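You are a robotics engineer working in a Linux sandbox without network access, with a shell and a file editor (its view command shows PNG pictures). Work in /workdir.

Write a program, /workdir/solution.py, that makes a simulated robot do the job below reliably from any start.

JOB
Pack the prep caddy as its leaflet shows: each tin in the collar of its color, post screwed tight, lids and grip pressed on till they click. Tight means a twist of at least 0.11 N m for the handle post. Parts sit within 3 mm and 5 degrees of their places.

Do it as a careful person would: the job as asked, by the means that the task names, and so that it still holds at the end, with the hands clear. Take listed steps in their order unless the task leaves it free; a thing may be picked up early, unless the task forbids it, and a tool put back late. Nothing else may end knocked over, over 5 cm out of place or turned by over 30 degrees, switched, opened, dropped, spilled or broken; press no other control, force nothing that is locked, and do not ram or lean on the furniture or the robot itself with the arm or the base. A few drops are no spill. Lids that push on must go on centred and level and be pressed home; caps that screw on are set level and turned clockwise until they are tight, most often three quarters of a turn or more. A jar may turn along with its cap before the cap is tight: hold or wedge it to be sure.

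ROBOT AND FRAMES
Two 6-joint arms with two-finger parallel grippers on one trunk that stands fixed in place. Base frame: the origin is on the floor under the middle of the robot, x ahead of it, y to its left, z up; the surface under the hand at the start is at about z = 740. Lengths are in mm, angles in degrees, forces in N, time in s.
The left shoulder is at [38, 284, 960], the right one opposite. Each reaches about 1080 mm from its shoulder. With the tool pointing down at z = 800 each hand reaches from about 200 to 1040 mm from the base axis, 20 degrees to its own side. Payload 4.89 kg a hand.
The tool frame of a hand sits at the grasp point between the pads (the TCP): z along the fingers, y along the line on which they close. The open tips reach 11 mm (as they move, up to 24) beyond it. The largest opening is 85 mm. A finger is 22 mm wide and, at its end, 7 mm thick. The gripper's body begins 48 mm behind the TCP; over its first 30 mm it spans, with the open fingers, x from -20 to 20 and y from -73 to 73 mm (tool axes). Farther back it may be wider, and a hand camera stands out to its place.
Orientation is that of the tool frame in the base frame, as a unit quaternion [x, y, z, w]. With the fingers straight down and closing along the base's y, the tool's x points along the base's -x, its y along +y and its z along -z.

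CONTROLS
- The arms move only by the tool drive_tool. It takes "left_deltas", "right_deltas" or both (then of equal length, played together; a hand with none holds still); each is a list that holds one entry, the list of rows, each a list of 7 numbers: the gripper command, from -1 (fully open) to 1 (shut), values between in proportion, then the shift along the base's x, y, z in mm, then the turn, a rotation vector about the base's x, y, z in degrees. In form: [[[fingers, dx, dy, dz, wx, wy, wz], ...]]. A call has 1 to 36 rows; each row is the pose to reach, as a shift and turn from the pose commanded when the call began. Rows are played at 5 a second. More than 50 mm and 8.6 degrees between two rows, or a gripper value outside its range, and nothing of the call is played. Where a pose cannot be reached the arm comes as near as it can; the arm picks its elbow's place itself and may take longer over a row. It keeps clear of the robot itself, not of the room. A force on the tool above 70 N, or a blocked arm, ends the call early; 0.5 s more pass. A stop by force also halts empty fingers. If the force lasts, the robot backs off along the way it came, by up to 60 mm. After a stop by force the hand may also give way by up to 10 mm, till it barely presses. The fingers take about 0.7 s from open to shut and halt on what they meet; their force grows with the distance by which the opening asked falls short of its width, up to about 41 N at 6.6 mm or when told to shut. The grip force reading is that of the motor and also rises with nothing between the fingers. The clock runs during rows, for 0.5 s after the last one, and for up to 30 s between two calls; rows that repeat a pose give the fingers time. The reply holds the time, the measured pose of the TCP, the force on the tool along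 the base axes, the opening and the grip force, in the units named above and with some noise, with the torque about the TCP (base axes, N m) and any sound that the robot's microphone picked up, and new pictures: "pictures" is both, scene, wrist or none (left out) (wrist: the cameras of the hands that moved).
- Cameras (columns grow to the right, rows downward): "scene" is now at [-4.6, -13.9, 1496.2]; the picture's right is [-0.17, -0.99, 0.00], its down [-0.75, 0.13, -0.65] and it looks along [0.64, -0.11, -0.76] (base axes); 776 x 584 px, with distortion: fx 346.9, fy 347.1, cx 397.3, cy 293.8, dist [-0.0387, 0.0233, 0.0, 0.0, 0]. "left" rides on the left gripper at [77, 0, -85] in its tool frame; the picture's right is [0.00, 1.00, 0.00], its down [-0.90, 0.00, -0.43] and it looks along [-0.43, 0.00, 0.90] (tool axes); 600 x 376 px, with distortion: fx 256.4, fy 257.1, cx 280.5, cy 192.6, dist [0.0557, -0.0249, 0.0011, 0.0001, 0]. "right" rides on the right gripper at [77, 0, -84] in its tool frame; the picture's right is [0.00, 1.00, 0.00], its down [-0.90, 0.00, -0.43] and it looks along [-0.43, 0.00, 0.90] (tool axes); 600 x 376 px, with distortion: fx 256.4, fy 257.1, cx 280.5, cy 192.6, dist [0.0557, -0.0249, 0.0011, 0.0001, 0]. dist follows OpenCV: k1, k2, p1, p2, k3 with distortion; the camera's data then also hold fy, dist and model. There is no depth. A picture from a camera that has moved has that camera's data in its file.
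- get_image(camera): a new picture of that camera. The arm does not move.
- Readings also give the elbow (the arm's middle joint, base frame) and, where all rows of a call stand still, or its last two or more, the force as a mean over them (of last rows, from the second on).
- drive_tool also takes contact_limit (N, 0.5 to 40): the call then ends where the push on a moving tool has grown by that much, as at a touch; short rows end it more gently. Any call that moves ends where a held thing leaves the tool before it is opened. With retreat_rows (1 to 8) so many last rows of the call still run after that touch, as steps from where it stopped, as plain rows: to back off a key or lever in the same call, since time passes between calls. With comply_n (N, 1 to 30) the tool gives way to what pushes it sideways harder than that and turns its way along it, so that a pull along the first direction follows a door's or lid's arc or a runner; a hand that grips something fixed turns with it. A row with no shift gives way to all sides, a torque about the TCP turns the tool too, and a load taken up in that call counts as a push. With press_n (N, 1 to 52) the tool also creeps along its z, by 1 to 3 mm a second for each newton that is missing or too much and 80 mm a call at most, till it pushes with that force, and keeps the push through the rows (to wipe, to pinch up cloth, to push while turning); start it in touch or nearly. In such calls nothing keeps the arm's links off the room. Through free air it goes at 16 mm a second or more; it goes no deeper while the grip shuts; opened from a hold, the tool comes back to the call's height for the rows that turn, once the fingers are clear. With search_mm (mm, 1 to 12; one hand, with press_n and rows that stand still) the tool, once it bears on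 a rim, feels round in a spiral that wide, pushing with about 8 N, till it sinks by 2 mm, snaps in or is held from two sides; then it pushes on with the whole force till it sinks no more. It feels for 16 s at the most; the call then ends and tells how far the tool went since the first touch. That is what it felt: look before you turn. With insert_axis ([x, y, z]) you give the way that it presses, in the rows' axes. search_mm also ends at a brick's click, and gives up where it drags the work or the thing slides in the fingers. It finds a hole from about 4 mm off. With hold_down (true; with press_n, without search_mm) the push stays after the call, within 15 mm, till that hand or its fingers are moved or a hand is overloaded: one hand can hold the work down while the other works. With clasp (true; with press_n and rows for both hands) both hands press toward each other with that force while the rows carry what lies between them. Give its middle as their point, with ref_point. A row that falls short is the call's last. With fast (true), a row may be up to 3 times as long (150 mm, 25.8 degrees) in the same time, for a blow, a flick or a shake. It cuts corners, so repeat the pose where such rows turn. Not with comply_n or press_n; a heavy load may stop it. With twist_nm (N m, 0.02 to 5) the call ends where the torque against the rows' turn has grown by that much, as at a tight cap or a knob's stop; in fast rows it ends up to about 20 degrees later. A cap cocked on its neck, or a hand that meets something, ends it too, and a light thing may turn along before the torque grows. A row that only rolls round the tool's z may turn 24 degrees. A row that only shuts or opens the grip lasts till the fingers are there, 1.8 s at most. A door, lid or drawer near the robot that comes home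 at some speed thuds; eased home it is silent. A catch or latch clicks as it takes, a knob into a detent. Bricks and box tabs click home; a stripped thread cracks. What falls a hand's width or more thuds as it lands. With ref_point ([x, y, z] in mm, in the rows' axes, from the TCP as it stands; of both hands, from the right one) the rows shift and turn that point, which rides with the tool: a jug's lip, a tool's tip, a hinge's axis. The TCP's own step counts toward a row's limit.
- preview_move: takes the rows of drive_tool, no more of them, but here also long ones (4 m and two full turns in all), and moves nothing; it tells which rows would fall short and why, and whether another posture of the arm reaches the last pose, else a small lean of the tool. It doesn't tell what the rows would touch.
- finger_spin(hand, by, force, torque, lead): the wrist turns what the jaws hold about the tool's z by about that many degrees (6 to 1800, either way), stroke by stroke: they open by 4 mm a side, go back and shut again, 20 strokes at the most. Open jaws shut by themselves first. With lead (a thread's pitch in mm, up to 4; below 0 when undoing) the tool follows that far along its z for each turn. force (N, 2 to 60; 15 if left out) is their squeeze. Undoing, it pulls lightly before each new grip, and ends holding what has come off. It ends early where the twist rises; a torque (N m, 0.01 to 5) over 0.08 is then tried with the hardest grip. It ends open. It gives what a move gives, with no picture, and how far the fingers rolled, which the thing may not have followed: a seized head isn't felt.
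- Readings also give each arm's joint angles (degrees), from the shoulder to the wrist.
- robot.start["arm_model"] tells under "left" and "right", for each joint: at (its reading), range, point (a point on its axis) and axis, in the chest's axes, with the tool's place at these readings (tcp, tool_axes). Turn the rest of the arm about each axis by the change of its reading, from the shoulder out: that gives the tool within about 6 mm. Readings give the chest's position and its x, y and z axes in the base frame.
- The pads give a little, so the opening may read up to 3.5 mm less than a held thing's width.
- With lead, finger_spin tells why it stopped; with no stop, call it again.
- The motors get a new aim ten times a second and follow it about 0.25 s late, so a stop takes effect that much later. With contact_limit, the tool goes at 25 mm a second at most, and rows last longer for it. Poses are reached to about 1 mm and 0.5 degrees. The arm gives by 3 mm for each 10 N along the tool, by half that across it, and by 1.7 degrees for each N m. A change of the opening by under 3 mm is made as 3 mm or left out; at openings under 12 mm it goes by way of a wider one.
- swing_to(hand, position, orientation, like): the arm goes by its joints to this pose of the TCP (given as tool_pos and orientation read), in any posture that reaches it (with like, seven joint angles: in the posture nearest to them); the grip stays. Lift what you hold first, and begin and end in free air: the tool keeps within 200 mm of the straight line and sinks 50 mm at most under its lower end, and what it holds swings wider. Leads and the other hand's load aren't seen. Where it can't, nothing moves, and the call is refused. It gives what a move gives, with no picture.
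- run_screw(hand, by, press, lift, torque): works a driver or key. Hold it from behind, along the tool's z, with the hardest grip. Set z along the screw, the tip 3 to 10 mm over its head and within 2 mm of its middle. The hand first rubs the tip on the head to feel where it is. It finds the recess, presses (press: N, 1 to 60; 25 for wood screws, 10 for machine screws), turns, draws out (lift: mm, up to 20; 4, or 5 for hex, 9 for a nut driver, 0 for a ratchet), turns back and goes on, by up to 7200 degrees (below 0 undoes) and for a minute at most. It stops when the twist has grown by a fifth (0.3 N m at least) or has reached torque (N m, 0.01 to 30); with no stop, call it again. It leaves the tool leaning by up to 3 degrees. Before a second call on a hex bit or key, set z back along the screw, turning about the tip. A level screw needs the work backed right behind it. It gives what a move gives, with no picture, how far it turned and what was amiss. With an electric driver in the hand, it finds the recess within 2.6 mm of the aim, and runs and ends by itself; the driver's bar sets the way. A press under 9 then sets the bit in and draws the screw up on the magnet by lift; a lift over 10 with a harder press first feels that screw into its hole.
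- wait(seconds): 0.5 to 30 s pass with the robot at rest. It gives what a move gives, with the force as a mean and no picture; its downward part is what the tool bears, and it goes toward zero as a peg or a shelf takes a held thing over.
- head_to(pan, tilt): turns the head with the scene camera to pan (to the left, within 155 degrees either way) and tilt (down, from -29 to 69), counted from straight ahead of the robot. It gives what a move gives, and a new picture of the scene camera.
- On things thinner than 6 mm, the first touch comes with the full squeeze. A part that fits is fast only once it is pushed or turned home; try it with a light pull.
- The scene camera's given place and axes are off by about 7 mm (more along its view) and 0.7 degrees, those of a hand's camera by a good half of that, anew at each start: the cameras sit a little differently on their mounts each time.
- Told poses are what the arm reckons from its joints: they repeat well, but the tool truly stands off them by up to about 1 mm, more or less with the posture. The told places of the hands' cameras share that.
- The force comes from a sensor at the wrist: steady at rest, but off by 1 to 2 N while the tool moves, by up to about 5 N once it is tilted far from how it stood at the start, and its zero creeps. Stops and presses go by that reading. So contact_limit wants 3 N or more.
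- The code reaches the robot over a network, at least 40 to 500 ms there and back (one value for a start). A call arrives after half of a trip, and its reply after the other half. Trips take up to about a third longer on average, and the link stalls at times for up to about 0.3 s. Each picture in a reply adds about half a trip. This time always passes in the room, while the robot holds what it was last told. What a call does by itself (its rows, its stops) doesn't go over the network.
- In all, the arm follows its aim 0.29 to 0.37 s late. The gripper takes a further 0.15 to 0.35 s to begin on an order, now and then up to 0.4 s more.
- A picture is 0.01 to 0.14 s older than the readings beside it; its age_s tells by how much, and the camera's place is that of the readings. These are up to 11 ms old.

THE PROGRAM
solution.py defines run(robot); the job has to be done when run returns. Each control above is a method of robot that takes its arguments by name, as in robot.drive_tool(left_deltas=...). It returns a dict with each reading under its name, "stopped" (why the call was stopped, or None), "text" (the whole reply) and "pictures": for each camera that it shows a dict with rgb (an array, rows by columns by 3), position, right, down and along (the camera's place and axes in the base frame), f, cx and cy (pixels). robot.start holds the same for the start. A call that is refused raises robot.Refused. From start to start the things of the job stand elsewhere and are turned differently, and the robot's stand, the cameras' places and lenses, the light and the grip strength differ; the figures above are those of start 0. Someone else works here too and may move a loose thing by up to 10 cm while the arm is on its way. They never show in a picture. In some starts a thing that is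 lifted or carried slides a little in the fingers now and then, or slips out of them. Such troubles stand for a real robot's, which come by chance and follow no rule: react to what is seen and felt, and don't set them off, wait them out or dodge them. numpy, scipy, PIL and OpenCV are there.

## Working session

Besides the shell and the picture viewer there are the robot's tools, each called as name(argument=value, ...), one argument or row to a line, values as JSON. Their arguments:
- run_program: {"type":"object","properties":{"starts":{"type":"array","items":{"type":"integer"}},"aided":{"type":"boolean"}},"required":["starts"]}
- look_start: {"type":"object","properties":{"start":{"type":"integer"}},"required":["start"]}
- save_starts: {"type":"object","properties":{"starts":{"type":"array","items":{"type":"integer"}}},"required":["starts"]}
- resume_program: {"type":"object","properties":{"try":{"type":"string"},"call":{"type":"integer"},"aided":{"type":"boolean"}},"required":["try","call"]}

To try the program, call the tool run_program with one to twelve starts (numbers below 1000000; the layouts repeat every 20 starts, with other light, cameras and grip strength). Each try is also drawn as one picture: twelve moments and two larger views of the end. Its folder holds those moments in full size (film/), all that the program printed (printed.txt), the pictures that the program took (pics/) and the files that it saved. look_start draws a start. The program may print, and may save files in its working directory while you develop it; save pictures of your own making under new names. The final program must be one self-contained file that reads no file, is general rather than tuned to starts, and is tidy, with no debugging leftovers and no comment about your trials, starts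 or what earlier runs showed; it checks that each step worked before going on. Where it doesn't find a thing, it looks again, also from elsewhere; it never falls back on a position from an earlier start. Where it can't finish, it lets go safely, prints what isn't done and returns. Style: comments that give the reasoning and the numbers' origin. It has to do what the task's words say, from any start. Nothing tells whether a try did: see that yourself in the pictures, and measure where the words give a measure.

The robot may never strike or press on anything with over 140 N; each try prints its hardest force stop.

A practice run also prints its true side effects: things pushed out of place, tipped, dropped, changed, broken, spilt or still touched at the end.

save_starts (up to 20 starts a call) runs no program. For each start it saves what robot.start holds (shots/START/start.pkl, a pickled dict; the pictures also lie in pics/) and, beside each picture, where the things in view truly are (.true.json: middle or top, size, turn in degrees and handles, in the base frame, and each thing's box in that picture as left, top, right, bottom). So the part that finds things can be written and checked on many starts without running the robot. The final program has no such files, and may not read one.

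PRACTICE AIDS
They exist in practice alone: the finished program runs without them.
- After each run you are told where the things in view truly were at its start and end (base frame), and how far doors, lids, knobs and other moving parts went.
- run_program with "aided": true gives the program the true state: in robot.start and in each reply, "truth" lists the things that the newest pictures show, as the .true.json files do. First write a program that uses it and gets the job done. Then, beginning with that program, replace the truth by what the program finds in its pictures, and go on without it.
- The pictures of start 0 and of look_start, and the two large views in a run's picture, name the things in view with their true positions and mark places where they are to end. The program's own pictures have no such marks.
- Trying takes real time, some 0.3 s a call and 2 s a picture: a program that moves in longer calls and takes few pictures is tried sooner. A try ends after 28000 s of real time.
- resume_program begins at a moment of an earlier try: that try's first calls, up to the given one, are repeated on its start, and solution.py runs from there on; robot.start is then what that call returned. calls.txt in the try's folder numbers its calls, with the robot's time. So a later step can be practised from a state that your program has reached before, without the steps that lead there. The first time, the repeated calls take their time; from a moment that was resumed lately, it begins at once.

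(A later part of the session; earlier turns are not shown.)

```bash
cd /workdir && cat dev/rep.sh; dev/rep.sh 019 200 12; grep -il "leant\|CRASH" runs/019_*/*.txt
```

```text
#!/bin/bash
# short report of a batch: rep.sh 010
for d in /workdir/runs/$1_*; do echo "== $(basename $d) searches $(grep -c search_mm $d/log.txt) press40 $(grep -c "press_n': 40" $d/log.txt) press52 $(grep -c "press_n': 52" $d/log.txt) $(grep END $d/log.txt)"
grep -E "SETBACK|LOSE|found|RESTAGE|Error" $d/log.txt | grep -v "found 12 of 12" | cut -c1-${2:-130} | head -${3:-8}
python3 - $d <<'P'
import re,sys
for l in open(sys.argv[1]+'/log.txt'):
    m=re.search(r'q([\d.-]+) slid \[(.*)\] ([\d.]+)',l)
    if m and (max(abs(float(x)) for x in m.group(2).split())>2.2 or float(m.group(3))>2.5 or float(m.group(1))<0.42): print(l.strip()[:130])
P
done
== 019_start60 searches 0 press40 0 press52 0 [317 807s] END cpu 92 pics 80
[53 112s] found 0 of 0 in 14 
== 019_start62 searches 1 press40 0 press52 0 [360 913s] END cpu 112 pics 91
[54 108s] found 0 of 0 in 14 
[111 251s]   SETBACK it slipped out of the fingers ['pick', 'move', 'play', 'take']
[119 270s] found 1 of 1 in 3 purple tin[830.1 242.3 775. ] t0.0@40 q0.73
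[119 270s] found 0 of 0 in 3 
[141 321s]   plan left lean17 yaw-170 gap 70.0 cost 64 RESTAGE white tin[851.  203.2 775.9] t90.0@180 q0.55 
== 019_start63 searches 1 press40 0 press52 0 [332 831s] END cpu 103 pics 85
[53 106s] found 0 of 0 in 14 
[58 144s]   LOSE yellow tin[568.8 158.9 775. ] t0.0@-1 q0.63
[58 144s]   SETBACK the yellow tin is no longer where it was ['advance', 'carry', 'pick', 'update']
[66 163s] found 1 of 1 in 3 yellow tin[624.2 148.3 775. ] t0.0@146 q0.61
[66 163s] found 0 of 0 in 3 
== 019_start65 searches 3 press40 0 press52 0 [350 890s] END cpu 116 pics 87
[54 107s] found 0 of 0 in 14 
[91 206s]   LOSE purple tin[604.1 308.2 775. ] t0.0@8 q0.51
[91 206s]   SETBACK the purple tin is no longer where it was ['advance', 'carry', 'pick', 'update']
[99 225s] found 1 of 1 in 3 purple tin[547.2 318.8 775. ] t0.0@-80 q0.77
[99 225s] found 0 of 0 in 3 
[137 311s]   plan left lean0 yaw-1 gap 70.0 cost 53 RESTAGE red tin[421.5 222.3 763.9] t90.0@-120 q0.60 
== 019_start66 searches 0 press40 0 press52 0 [326 846s] END cpu 94 pics 83
[53 115s] found 0 of 0 in 14 
[90 220s]   LOSE red tin[672.6 195.9 775. ] t0.0@-29 q0.72
[90 220s]   SETBACK the red tin is no longer where it was ['advance', 'carry', 'pick', 'update']
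[98 240s] found 1 of 1 in 3 red tin[717.3 254.6 775. ] t0.0@-147 q0.76
[98 240s] found 0 of 0 in 3 
== 019_start67 searches 2 press40 1 press52 1 [393 1008s] END cpu 130 pics 99
[53 106s] found 0 of 0 in 14 
[123 280s]   plan left lean0 yaw-1 gap 70.0 cost 53 RESTAGE purple tin[421.2 263.9 763.9] t90.0@-120 q0.53 
[150 358s]   SETBACK it slipped out of the fingers ['travel', 'move', 'play', 'take']
[159 376s] found 1 of 1 in 3 purple tin[400.7 181.3 763. ] t180.0@-18 q0.45
[159 376s] found 0 of 0 in 3 
[165 399s]   plan left lean45 yaw53 gap 70.0 cost 71 RESTAGE purple tin[421.2 163.9 763.9] t90.0@-120 q0.55 
[206 515s]   LOSE lid[ 622.6 -229.8  758. ] t0.0@20 q0.51
[206 515s]   SETBACK the lid is no longer where it was ['advance', 'carry', 'pick', 'update']
[214 534s] found 1 of 1 in 3 lid[ 563.6 -160.1  758. ] t0.0@-82 q0.68
[214 534s] found 0 of 0 in 3 
[174 435s]   load purple tin[421.1 163.3 785.2] t89.5@-120 q0.70 slid [-2.2  0.1  2.9] 0.7 gap 47.3
== 019_start69 searches 2 press40 0 press52 0 [376 975s] END cpu 117 pics 96
[54 104s] found 0 of 0 in 14 
[80 187s]   SETBACK it slipped out of the fingers ['travel', 'move', 'play', 'take']
[89 210s] found 1 of 1 in 3 green tin[ 602.4 -109.   791. ] t0.0@-38 q0.75
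[89 210s] found 0 of 0 in 3 
[122 290s]   SETBACK it slipped out of the fingers ['travel', 'move', 'play', 'take']
[131 310s] found 1 of 1 in 3 red tin[632.7 381.1 763.9] t90.0@88 q0.56
[131 310s] found 0 of 0 in 3 
[137 328s]   plan left lean7 yaw-7 gap 70.0 cost 58 RESTAGE white tin[681.1 254.1 775.9] t90.0@-120 q0.48 
[189 478s]   load red tin[678.1 -82.8 808.7] t0.7@-145 q0.67 slid [3.2 0.4 7.6] 0.6 gap 47.2
== 019_start71 searches 1 press40 0 press52 0 [367 925s] END cpu 120 pics 92
[52 109s] found 0 of 0 in 14 
[62 158s]   SETBACK it slipped out of the fingers ['travel', 'move', 'play', 'take']
[70 177s] found 1 of 1 in 3 purple tin[577.2 284.9 775. ] t0.0@111 q0.66
[70 177s] found 0 of 0 in 3 
[140 328s]   plan left lean0 yaw3 gap 70.0 cost 53 RESTAGE white tin[421.5 273.4 763.9] t90.0@-120 q0.50 
[186 447s]   SETBACK it slipped out of the fingers ['travel', 'move', 'play', 'take']
[194 466s] found 1 of 1 in 3 lid[ 493.1 -213.3  758. ] t0.0@113 q0.54
[194 466s] found 0 of 0 in 3 
[352 893s]   load grip[624.4 -44.9 908.4] t0.3@-161 q0.39 slid [-1.  -0.  -0.4] 0.3 gap 36.8
```

```bash
cd /workdir && cat dev/p1_base.py dev/p2_view.py dev/p3_fit.py
```

```text
"""Pack the prep caddy in the order of its leaflet: tins, lids, post, grip.

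Every part is round, so a pose is a middle point and an axis. Poses come from
fitting the parts' outlines to the edges in the hand cameras' pictures, once
these cameras have been calibrated on the caddy's collars. A part is looked at
again just before it is gripped, measured in the fingers just before it is
fitted, and checked where it sits. Units: mm, degrees, N.
"""
from contextlib import suppress
from copy import copy
from dataclasses import dataclass, replace
from functools import cached_property, lru_cache
from itertools import product

import cv2
import numpy as np
from scipy.ndimage import gaussian_filter, gaussian_filter1d, maximum_filter
from scipy.spatial.transform import Rotation

# ---------------------------------------------------------------- geometry

UP = np.array([0.0, 0.0, 1.0])
FINGERS_DOWN = np.diag([-1.0, 1.0, -1.0])
FULL_GAP = 85.0

# The table's height is given with the job. All other sizes are those of the
# furniture and the kit, as measured in calibrated pictures.
TABLE_Z = 740.0
TABLE_HALF = np.array([400.0, 700.0])
BOARD_Z = TABLE_Z + 12.0
BOARD_HALF = np.array([140.0, 370.0])
PLATE_Z = BOARD_Z + 16.0
PLATE_RADIUS = 114.0
COLLAR_HEIGHT = 12.0
COLLAR_INNER, COLLAR_OUTER = 24.9, 28.4
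COLLAR_CIRCLE = 66.0
STUD_HEIGHT = 14.0
# The collars, counter-clockwise from above, as the leaflet draws them.
COLOURS = ("purple", "green", "red", "white", "yellow")


def unit(v):
    v = np.asarray(v, float)
    return v / np.maximum(np.linalg.norm(v, axis=-1, keepdims=True), 1e-9)


def turn(vector):
    return Rotation.from_rotvec(np.asarray(vector, float), degrees=True).as_matrix()


def turn_vector(matrix):
    return Rotation.from_matrix(matrix).as_rotvec(degrees=True)


def angle_between(a, b):
    return float(np.degrees(np.arccos(np.clip(unit(a) @ unit(b), -1.0, 1.0))))


def heading(degrees):
    """Level unit vector(s) at these angles from the base's x."""
    a = np.radians(degrees)
    return np.stack([np.cos(a), np.sin(a), np.zeros_like(a)], -1)


def across(axis):
    """Two unit vectors that make a right-handed frame with the axis."""
    first = unit(np.cross([0.0, 1.0, 0.0] if abs(axis[1]) < 0.9 else UP, axis))
    return first, np.cross(axis, first)


def swing(a, b, if_opposite=None):
    """The shortest rotation that takes direction a to direction b."""
    pivot = np.cross(a, b)
    if np.linalg.norm(pivot) < 1e-6:
        pivot = across(a)[0] if if_opposite is None else if_opposite
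    return turn(unit(pivot) * angle_between(a, b))


def downward(yaw=0.0, pitch=0.0):
    """Tool axes with the fingers down, tipped ahead by pitch, turned by yaw."""
    return turn([0, 0, yaw]) @ turn([0, -pitch, 0]) @ FINGERS_DOWN


def at_height(point, z):
    return np.array([point[0], point[1], z], float)


def level_distance(a, b):
    return float(np.hypot(a[0] - b[0], a[1] - b[1]))


# ---------------------------------------------------------------- pictures

# Tones are log brightness (halved, as shading changes it too), log red/green and
# log blue/green. Exposure and colour cast only add constants to these.
TONE_MIX = np.array([[1 / 6, 1, 0], [1 / 6, -1, -1], [1 / 6, 0, 1]], np.float32)
# Change of tone per pixel. Wood grain and sensor noise stay well below this.
WEAK_EDGE = 0.035


def doubled(normals):
    """Directions at twice their angle, so that opposite ones become the same."""
    x, y = normals[..., 0], normals[..., 1]
    return np.stack([x * x - y * y, 2 * x * y], -1)


def edge_grain(tones):
    """The doubled direction of each pixel's edge; its length nears 1 on a clear one."""
    slope = np.stack([cv2.Scharr(tones, -1, *way, scale=1 / 32) for way in ((1, 0), (0, 1))], -1)
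    return doubled(slope).sum(2) / ((slope ** 2).sum((2, 3)) + WEAK_EDGE ** 2)[..., None]


def tip_reach(gap):
    """How far the tips reach beyond the TCP: they swing on 57 mm links, from 11 mm open."""
    return min(float(np.sqrt(57.15 ** 2 - (gap / 2 - 4.9) ** 2)) - 31.8, 24.5)


def hand_blocks(gap):
    """Corners, in tool axes, of blocks that stand for pads, knuckles and palm."""
    half, tip = gap / 2, tip_reach(gap)
    pad = [(11, half, tip), (11, half + 7, tip), (11, half, tip - 38), (11, half + 11, tip - 38)]
    knuckle = [(14, half + 4, tip - 38), (14, half + 30, tip - 40), (20, half + 2, tip - 52),
               (20, 15, -70), (20, 73, -70)]
    palm = [(20, y, z) for y in (-40, 40) for z in (-48, -70)]
    return [np.array([(sx * x, sy * y, z) for x, y, z in block for sx in (-1, 1)], float)
            for block in (pad, knuckle, palm) for sy in (-1, 1)]


class Camera:
    """What is learnt about a camera: its true seat and its colour cast."""

    def __init__(self):
        self.seat = np.zeros(6)   # shift and turn from the told pose, own axes
        self.cast = np.zeros(2)


class View:
    """One picture with its geometry and the maps that the searches use."""

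    def __init__(self, picture, camera, tool=None):
        self.camera = camera
        self.tool = tool          # (TCP, axes, finger gap) for a hand camera
        self.rgb = np.asarray(picture["rgb"])
        self.told_position = np.asarray(picture["position"], float)
        self.told_axes = np.column_stack([picture[k] for k in ("right", "down", "along")])
        self.focal = np.array([picture["f"], picture.get("fy", picture["f"])])
        self.centre = np.array([picture["cx"], picture["cy"]])
        self.dist = np.asarray(picture.get("dist", np.zeros(5)), float)
        # The offset keeps the noise of near-black pixels out of the ratios.
        self.smooth = cv2.GaussianBlur(self.rgb.astype(np.float32), (0, 0), 0.7) + 12
        self.tones = np.log(self.smooth) @ TONE_MIX
        self.grain = edge_grain(self.tones)
        self.clear = np.pad(np.ones(np.subtract(self.rgb.shape[:2], 8), np.uint8), 4)
        if tool:
            position, axes, gap = tool
            for corners in hand_blocks(gap):
                self.blank(self.clear, position + corners @ axes.T)

    def blank(self, mask, corners):
        """Take the area that a convex body covers out of a mask of the picture."""
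        outline = cv2.convexHull(np.clip(self.project(corners), -3000, 3000).astype(np.int32))
        cv2.fillConvexPoly(mask, outline, 0)
        cv2.polylines(mask, [outline], True, 0, 5)

    @cached_property
    def coarse_grain(self):
        """Blurred edges and the clear area, for poses that are only roughly right."""
        clear = self.clear.astype(np.float32)[..., None]
        return cv2.GaussianBlur(np.dstack([self.grain * clear, clear]), (0, 0), 1.5)

    @cached_property
    def speckle(self):
        """Edges of mixed directions: near 0 on all but the diced food."""
        edges = cv2.GaussianBlur(np.linalg.norm(self.grain, axis=2), (0, 0), 3)
        return edges - np.linalg.norm(cv2.GaussianBlur(self.grain, (0, 0), 3), axis=2)

    @cached_property
    def neutral(self):
        return np.r_[np.median(self.tones[..., 0][self.clear > 0]), self.camera.cast]

    @property
    def position(self):
        return self.told_position + self.told_axes @ self.camera.seat[:3]

    def project(self, points):
        q = (points - self.position) @ (self.told_axes @ turn(self.camera.seat[3:]))
        depth = np.maximum(q[..., 2], 1.0)
        x, y = q[..., 0] / depth, q[..., 1] / depth
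        k1, k2, p1, p2, k3 = self.dist
        # Beyond the picture's corners the lens polynomial would fold back.
        r2 = np.minimum(x * x + y * y, 2.5)
        gain = 1 + r2 * (k1 + r2 * (k2 + r2 * k3))
        xc, yc = np.clip(x, -2, 2), np.clip(y, -2, 2)
        bent = np.stack([x * gain + 2 * p1 * xc * yc + p2 * (r2 + 2 * xc * xc),
                         y * gain + 2 * p2 * xc * yc + p1 * (r2 + 2 * yc * yc)], -1)
        return bent * self.focal + self.centre

    def shows(self, pixels):
        return sample(self.clear, pixels, cv2.INTER_NEAREST) > 0


def sample(image, pixels, method=cv2.INTER_LINEAR):
    """The image's values at a list or a grid of pixel places."""
    grid = np.clip(pixels, -9999, 9999).astype(np.float32)
    if grid.size == 0:
        return np.zeros(grid.shape[:-1] + image.shape[2:], image.dtype)
    values = cv2.remap(image, grid.reshape(len(grid), -1, 2), None, method,
                       borderMode=cv2.BORDER_REPLICATE)
    return values.reshape(grid.shape[:-1] + image.shape[2:])


def level_grid(middle, half_x, half_y, step):
    x, y = np.meshgrid(np.arange(-half_x, half_x + 1, step),
                       np.arange(-half_y, half_y + 1, step), indexing="ij")
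    return np.stack([x, y, np.zeros_like(x)], -1) + np.asarray(middle, float)


# ---------------------------------------------------------------- the parts

@dataclass(frozen=True)
class Kind:
    """The shape of a round part. Heights count from its foot."""
    name: str
    radius: float
    height: float
    hull: tuple          # cylinders (radius, from, to) that fill it
    rings: tuple         # circles (radius, height) that show as edges
    walls: tuple         # cylinders whose two sides show as edges
    coat: tuple          # circles on which the part has its colour
    dome: tuple = ()     # profile (radius, height) of a rounded head
    inside: tuple = ()   # circles that show only through its open foot


TIN = Kind("tin", 24.0, 46.0, hull=((23.9, 0.5, 46),),
           rings=((23.2, 46), (24.05, 33.8), (24.1, 16.1), (23.8, 0.7)),
           walls=((23.9, 0, 46),), coat=((8, 46), (16, 46), (24, 21), (24, 29)))
LID = Kind("lid", 27.0, 12.0, hull=((26.7, 0, 12),),
           rings=((20.3, 12), (26.8, 11.8), (26.7, 0)), walls=((26.7, 0, 12),),
           coat=((7, 12), (14, 12), (7, 0)), inside=((19.8, 10),))
POST = Kind("post", 11.3, 109.0, hull=((11.2, 0, 97.6), (4.4, 97.6, 109)),
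            rings=((4.2, 108.9), (11.2, 97.6), (11.35, 16.1), (11.2, 0.1)),
            walls=((11.2, 0, 49), (11.2, 49, 97), (4.7, 98, 109)),
            coat=((11.2, 30), (11.2, 55), (11.2, 80)))
GRIP = Kind("grip", 19.0, 35.0, hull=((12.2, 0, 17), (18.5, 17, 32)),
            rings=((12.2, 0.1),), walls=((12.2, 0, 12),), coat=((9, 34), (19, 24), (12.2, 6)),
            dome=((12.5, 11.5), (16, 15), (18.5, 19), (19, 22), (19, 26), (18.2, 29.3),
                  (15.5, 32), (10, 34), (0, 35)))
# A tin with its lid on, for when one has to come out of the caddy again.
SHUT_TIN = Kind("shut tin", 27.0, 49.0, hull=((23.9, 0.5, 37), (26.7, 37, 49)),
                rings=((20.3, 49), (26.8, 48.8), (26.7, 37), *TIN.rings[1:]),
                walls=((23.9, 0, 37), (26.7, 37, 49)), coat=((7, 49), *TIN.coat[2:]))

SAMPLES = 48             # points on each curve of an outline
AROUND = np.linspace(0, 2 * np.pi, SAMPLES, endpoint=False)[:, None]


def spokes(axis):
    first, second = across(axis)
    return np.cos(AROUND) * first + np.sin(AROUND) * second


def hidden(points, eye, cylinders):
    """Which points have one of the cylinders between them and the eye."""
    covered = np.zeros(points.shape[:-1], bool)
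    ray = eye - points
    # Shrunk a little, so that a surface doesn't hide the points that lie on it.
    skin = 0.3
    for foot, axis, radius, length in cylinders:
        height, rise = (points - foot) @ axis, ray @ axis + 1e-9
        out = points - foot - height[..., None] * axis
        run = ray - rise[..., None] * axis
        a, b = (run * run).sum(-1) + 1e-9, (out * run).sum(-1)
        square = b * b - a * ((out * out).sum(-1) - (radius - skin) ** 2)
        root = np.sqrt(np.maximum(square, 0))
        ends = np.stack([skin - height, length - skin - height]) / rise
        enter = np.maximum(np.maximum((-b - root) / a, ends.min(0)), 0)
        leave = np.minimum(np.minimum((-b + root) / a, ends.max(0)), 1)
        covered |= (square > 0) & (enter < leave)
    return covered


def resting_height(kind, axis):
    """Height of a part's middle over what its lowest point rests on."""
    profile = [(radius, end) for radius, *ends in kind.walls for end in ends] + list(kind.dome)
    return max((kind.height / 2 - height) * axis[2] + radius * np.hypot(axis[0], axis[1])
               for radius, height in profile)


@dataclass(eq=False)
class Part:
    kind: Kind
    colour: str
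    centre: np.ndarray
    axis: np.ndarray
    quality: float = 0.0

    def __str__(self):
        return f"{self.colour} tin" if self.colour in COLOURS else self.kind.name

    @property
    def foot(self):
        return self.centre - self.axis * self.kind.height / 2

    @property
    def tilt(self):
        return angle_between(self.axis, UP)

    @property
    def floor(self):
        return self.centre[2] - resting_height(self.kind, self.axis)

    def posed(self, centre, axis):
        return Part(self.kind, self.colour, np.array(centre, float), unit(axis), self.quality)

    def nudged(self, step):
        return self.posed(self.centre + step[:3], turn(step[3:]) @ self.axis)

    def cylinders(self):
        return [(self.foot + low * self.axis, self.axis, radius, high - low)
                for radius, low, high in self.kind.hull]

    def outline(self, eye):
        """Points and tangents of the edges, curve by curve, and which face the eye."""
        foot, axis, out = self.foot, self.axis, spokes(self.axis)
        points = [foot + height * axis + radius * out for radius, height in self.kind.rings]
        tangents = [np.cross(axis, out)] * len(points)
        to_eye = eye - foot - ((eye - foot) @ axis) * axis
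        for radius, low, high in self.kind.walls:
            near = min(radius / np.linalg.norm(to_eye), 1.0)
            for side in (-1, 1):
                edge = near * unit(to_eye) + side * np.sqrt(1 - near ** 2) * np.cross(
                    axis, unit(to_eye))
                points.append(foot + radius * edge + np.linspace(low, high, SAMPLES)[:, None] * axis)
                tangents.append(np.tile(axis, (SAMPLES, 1)))
        facing = list(~hidden(np.array(points), eye, self.cylinders()))
        for radius, height in self.kind.inside:
            points.append(foot + height * axis + radius * out)
            tangents.append(np.cross(axis, out))
            below = max((foot - eye) @ axis, 0)
            crossing = points[-1] + (eye - points[-1]) * height / (below + height)
            # The skirt is 2.5 mm thick.
            facing.append((below > 0) & (np.linalg.norm(crossing - foot, axis=1)
                                         < self.kind.radius - 2.5))
        if self.kind.dome:
            # A convex head's outline: its farthest point in each direction that
            # is square to the line of sight.
            profile = np.array(self.kind.dome)
            sight = eye - (foot + profile[:, 1].mean() * axis)
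            normal = spokes(unit(sight)) + sight * self.kind.radius / (sight @ sight)
            radial = normal - (normal @ axis)[:, None] * axis
            reach = np.c_[np.linalg.norm(radial, axis=1), normal @ axis] @ profile.T
            blend = np.exp(5 * (reach - reach.max(1, keepdims=True)))
            radius, height = (blend @ profile / blend.sum(1, keepdims=True)).T
            points.append(foot + radius[:, None] * unit(radial) + height[:, None] * axis)
            tangents.append(unit(np.cross(sight, normal)))
            facing.append(np.ones(SAMPLES, bool))
        return np.array(points), np.array(tangents), np.array(facing)


def colour_of(kind, collar):
    return "glass" if kind is LID else collar or "brown"


@dataclass(eq=False)
class Caddy:
    """The caddy with what has been fitted to it, as one body."""
    centre: np.ndarray       # middle of the plate's top
    yaw: float               # direction of the purple collar
    quality: float = 0.0
    fitted: tuple = ()       # the steps done: (kind, colour of the collar, if any)

    def collar(self, colour):
        return self.centre + COLLAR_CIRCLE * heading(self.yaw + 72.0 * COLOURS.index(colour))

    def seat(self, kind, collar):
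        """A part as it sits when it is home; lid and grip overlap what bears them."""
        base = self.collar(collar) if collar else self.centre
        rise = {LID: TIN.height - 9.0, GRIP: POST.height - 11.0}.get(kind, 0.0)
        return Part(kind, colour_of(kind, collar), base + (rise + kind.height / 2) * UP, UP)

    def lies_under(self, part):
        return level_distance(part.centre, self.centre) < PLATE_RADIUS

    def parts(self):
        return [self.seat(*step) for step in self.fitted]

    def nudged(self, step):
        return replace(self, centre=self.centre + step[:3], yaw=self.yaw + step[5])

    def cylinders(self):
        return [(at_height(self.centre, BOARD_Z), UP, PLATE_RADIUS, PLATE_Z - BOARD_Z),
                (self.centre, UP, 4.0, STUD_HEIGHT),
                *((self.collar(c), UP, COLLAR_OUTER, COLLAR_HEIGHT) for c in COLOURS),
                *cylinders_of(self.parts())]

    def outline(self, eye):
        """Where collars meet wood in the picture, the plate's far rim, and the parts."""
        top = COLLAR_HEIGHT * UP
        rings = [(self.centre - UP, PLATE_RADIUS - 0.3, -1)]
        for colour in COLOURS:
            foot = self.collar(colour)
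            rings += [(foot + top, COLLAR_OUTER, -1), (foot, COLLAR_OUTER, 1),
                      (foot + top, COLLAR_INNER, 1), (foot, COLLAR_INNER, -1)]
        out = spokes(UP)
        points = np.array([middle + radius * out for middle, radius, _ in rings])
        sides = np.array([side for _, _, side in rings])[:, None]
        facing = sides * (unit(eye - points) * out).sum(-1) > 0.05
        curves = [(points, np.broadcast_to(np.cross(UP, out), points.shape),
                   facing & ~hidden(points, eye, cylinders_of(self.parts())))]
        for points, tangents, facing in (part.outline(eye) for part in self.parts()):
            curves.append((points, tangents, facing & ~hidden(points, eye, self.cylinders())))
        return tuple(map(np.concatenate, zip(*curves)))


def cylinders_of(things):
    return [cylinder for thing in things for cylinder in thing.cylinders()]


# ---------------------------------------------------------------- fitting outlines

def trace(view, thing, others):
    """An outline in a picture: points, pixels, normals and the length each stands for."""
    points, tangents, facing = thing.outline(view.position)
    pixels = view.project(points)
    normals = unit(view.project(points + 0.1 * tangents) - pixels)[..., ::-1] * [1, -1]
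    seen = facing & view.shows(pixels) & ~hidden(points, view.position, cylinders_of(others))
    length = np.minimum(np.linalg.norm(np.gradient(pixels, axis=1), axis=-1), 6.0)
    return points, pixels, normals, length * seen


def match_edges(view, thing, others, reach):
    """The picture's edge beside each outline point, within reach pixels.

    Returns the points, how far each one's pixel crosses its edge per mm that
    it moves, the distance to the edge and a weight.
    """
    points, pixels, normals, length = trace(view, thing, others)
    offsets = np.arange(-reach - 1, reach + 1.01, 0.5)
    profile = sample(view.smooth, pixels[:, :, None] + offsets[:, None] * normals[:, :, None])
    # Tones without the logarithm, which would draw each edge toward its dark side.
    profile = profile / profile.mean(2, keepdims=True) @ TONE_MIX
    # Averaging along the curve keeps long edges and wipes out the diced food's.
    profile = gaussian_filter1d(profile, 1.0, axis=1, mode="nearest")
    slope = np.linalg.norm(profile[:, :, 2:] - profile[:, :, :-2], axis=-1)
    before, peak, after = slope[..., :-2], slope[..., 1:-1], slope[..., 2:]
    offsets = offsets[2:-2]
    strength = peak ** 2 / (peak ** 2 + WEAK_EDGE ** 2) * ((peak >= before) & (peak > after))
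    best = (strength * peak ** 0.3 * np.exp(-0.7 * (offsets / reach) ** 2)).argmax(-1)[..., None]
    before, peak, after, strength = (np.take_along_axis(a, best, -1)[..., 0]
                                     for a in (before, peak, after, strength))
    distance = offsets[best[..., 0]] + 0.25 * (before - after) / np.minimum(
        before - 2 * peak + after, -1e-6)
    weight = length * strength
    used = (weight > 0) & (strength > 0.15)
    points, pixels, normals = points[used], pixels[used], normals[used]
    rate = np.stack([((view.project(points + e) - pixels) * normals).sum(-1)
                     for e in np.eye(3)], -1)
    return points, rate, distance[used], weight[used]


def rigid_rows(points, rate, pivot):
    """Pixels per mm of shift and per degree of turn about the pivot."""
    return np.hstack([rate, np.radians(np.cross(points - pivot, rate))])


def solve_step(rows, distance, weight, reach, stiffness, so_far):
    """Least squares that lets stray edges go and is tied to the expected pose."""
    step = np.zeros(rows.shape[1])
    for scale in (reach, reach / 2, reach / 3, reach / 4):
        # Errors go together along an edge: 10 pixels count as one measurement.
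        w = weight / 10 / (1 + ((distance - rows @ step) / scale) ** 2) ** 2
        step = np.linalg.solve(rows.T @ (rows * w[:, None]) + stiffness,
                               rows.T @ (w * distance) - stiffness @ so_far)
    return step


def leeway(shift, tilt, axes=np.eye(3)):
    """The tie to the expected pose, from how far it may be off along some axes."""
    frame = np.kron(np.eye(2), axes)
    spread = np.r_[np.broadcast_to(shift, 3), np.broadcast_to(tilt, 3)].astype(float)
    return frame @ np.diag(spread ** -2) @ frame.T


def agreement(views, thing, others=()):
    """How well edges run along the outline: near 0 by chance, 1 at best."""
    total = seen = 0.0
    for view in views:
        _, pixels, normals, length = trace(view, thing, others)
        total += (length * (sample(view.grain, pixels) * doubled(normals)).sum(-1)).sum()
        seen += length.sum()
    # The constant keeps a scrap of outline from passing for a whole one.
    return float(total / (seen + 30))


def fit(views, thing, stiffness, others=(), reaches=(5, 4, 3, 2, 2)):
    """The thing moved so that its outline lies on the edges in all the views."""
    so_far = np.zeros(6)
    for reach in reaches if views else ():
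        matches = [match_edges(view, thing, others, reach) for view in views]
        points, rate, distance, weight = map(np.concatenate, zip(*matches))
        step = solve_step(rigid_rows(points, rate, thing.centre), distance, weight, reach,
                          stiffness, so_far)
        thing, so_far = thing.nudged(step), so_far + step
    thing.quality = agreement(views, thing, others)
    return thing


def best_of(things):
    return max(things, key=lambda thing: thing.quality, default=None)


# ---------------------------------------------------------------- finding the caddy

# Which way each collar's colour lies from the plate's wood, in the two ratios.
COLLAR_HUES = unit([(0.15, 1.0), (-1.0, 0.0), (1.0, 0.1), (-0.7, 0.7), (0.0, -1.0)])


def collar_maps(view, grid, step):
    """For each colour, how much each grid point looks like its collar's middle."""
    span = np.arange(-40, 41, step)
    radius = np.hypot(*np.meshgrid(span, span))
    ring = (abs(radius - 26.5) < 3.5).astype(np.float32)
    beside = ((abs(radius - 26.5) > 7) & (abs(radius - 26.5) < 13)).astype(np.float32)
    pixels = view.project(grid)
    contrast = cv2.filter2D(sample(view.tones[..., 1:], pixels), -1,
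                            ring / ring.sum() - beside / beside.sum())
    contrast *= view.shows(pixels)[..., None]
    off_hue = abs(contrast @ (COLLAR_HUES[:, ::-1] * [1, -1]).T)
    return np.moveaxis(np.maximum(contrast @ COLLAR_HUES.T - 0.5 * off_hue, 0), -1, 0)


def spot_caddy(view, near=None):
    """The best ring of five collars in a picture, on the table or near a guess."""
    step = 2.5
    middle, half = (near.centre, (140, 140)) if near else ((700, 0), (400, 500))
    grid = level_grid(at_height(middle, PLATE_Z + COLLAR_HEIGHT / 2), *half, step)
    # Roots, so that five fair matches outweigh one strong one.
    maps = [np.sqrt(maximum_filter(m, 3)) for m in collar_maps(view, grid, step)]
    found = []
    for yaw in np.arange(0.0, 360.0, 4.0):
        shifts = np.round(heading(yaw + 72.0 * np.arange(5)) * COLLAR_CIRCLE / step)
        total = sum(np.roll(m, -s[:2].astype(int), (0, 1)) for m, s in zip(maps, shifts)) / 5
        peak = np.unravel_index(total.argmax(), total.shape)
        found.append(Caddy(at_height(grid[peak], PLATE_Z), yaw, float(total[peak])))
    return best_of(found)


PLATE_TONES = (0.13, -0.09)     # the plate's wood, as a camera without a cast sees it
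CADDY_LEEWAY = leeway((20, 20, 0.01), (0.001, 0.001, 10))


def calibrate(views, caddy):
    """Find a hand camera's seat together with the caddy's place.

    Views with the hand turned and tipped tell the two apart: the seat's error
    turns with the hand, the caddy's doesn't.
    """
    camera = views[0].camera
    stiffness = np.zeros((12, 12))
    stiffness[:6, :6] = CADDY_LEEWAY
    stiffness[6:, 6:] = leeway(5, 0.6)
    camera.seat = np.zeros(6)
    # The seat's error is worth many pixels close up. So each view first gets
    # its own rough caddy, and its edges are looked for around that.
    rough = [fit([view], spot_caddy(view, caddy), leeway(15, (0.001, 0.001, 3)),
                 reaches=(12, 9, 6, 4, 3)) for view in views]
    for reach in (30, 4, 3, 2, 2, 1.5):
        system = []
        for view, own in zip(views, rough):
            if reach > 4:
                points, rate, distance, weight = match_edges(view, own, (), 3)
                common = caddy.centre + (points - own.centre) @ turn([0, 0, own.yaw - caddy.yaw])
                points, distance = common, distance + ((points - common) * rate).sum(-1)
            else:
                points, rate, distance, weight = match_edges(view, caddy, (), reach)
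            seat_rows = -rigid_rows(points, rate, view.position) @ np.kron(np.eye(2), view.told_axes)
            system.append((np.hstack([rigid_rows(points, rate, caddy.centre), seat_rows]),
                           distance, weight))
        step = solve_step(*map(np.concatenate, zip(*system)), reach, stiffness,
                          np.r_[np.zeros(6), camera.seat])
        caddy, camera.seat = caddy.nudged(step[:6]), camera.seat + step[6:]
    plate = sample(views[0].tones, views[0].project(caddy.centre + 25 * spokes(UP)))
    camera.cast = np.median(plate[:, 1:], axis=0) - PLATE_TONES
    caddy.quality = min(agreement([view], caddy) for view in views)
    return caddy
```

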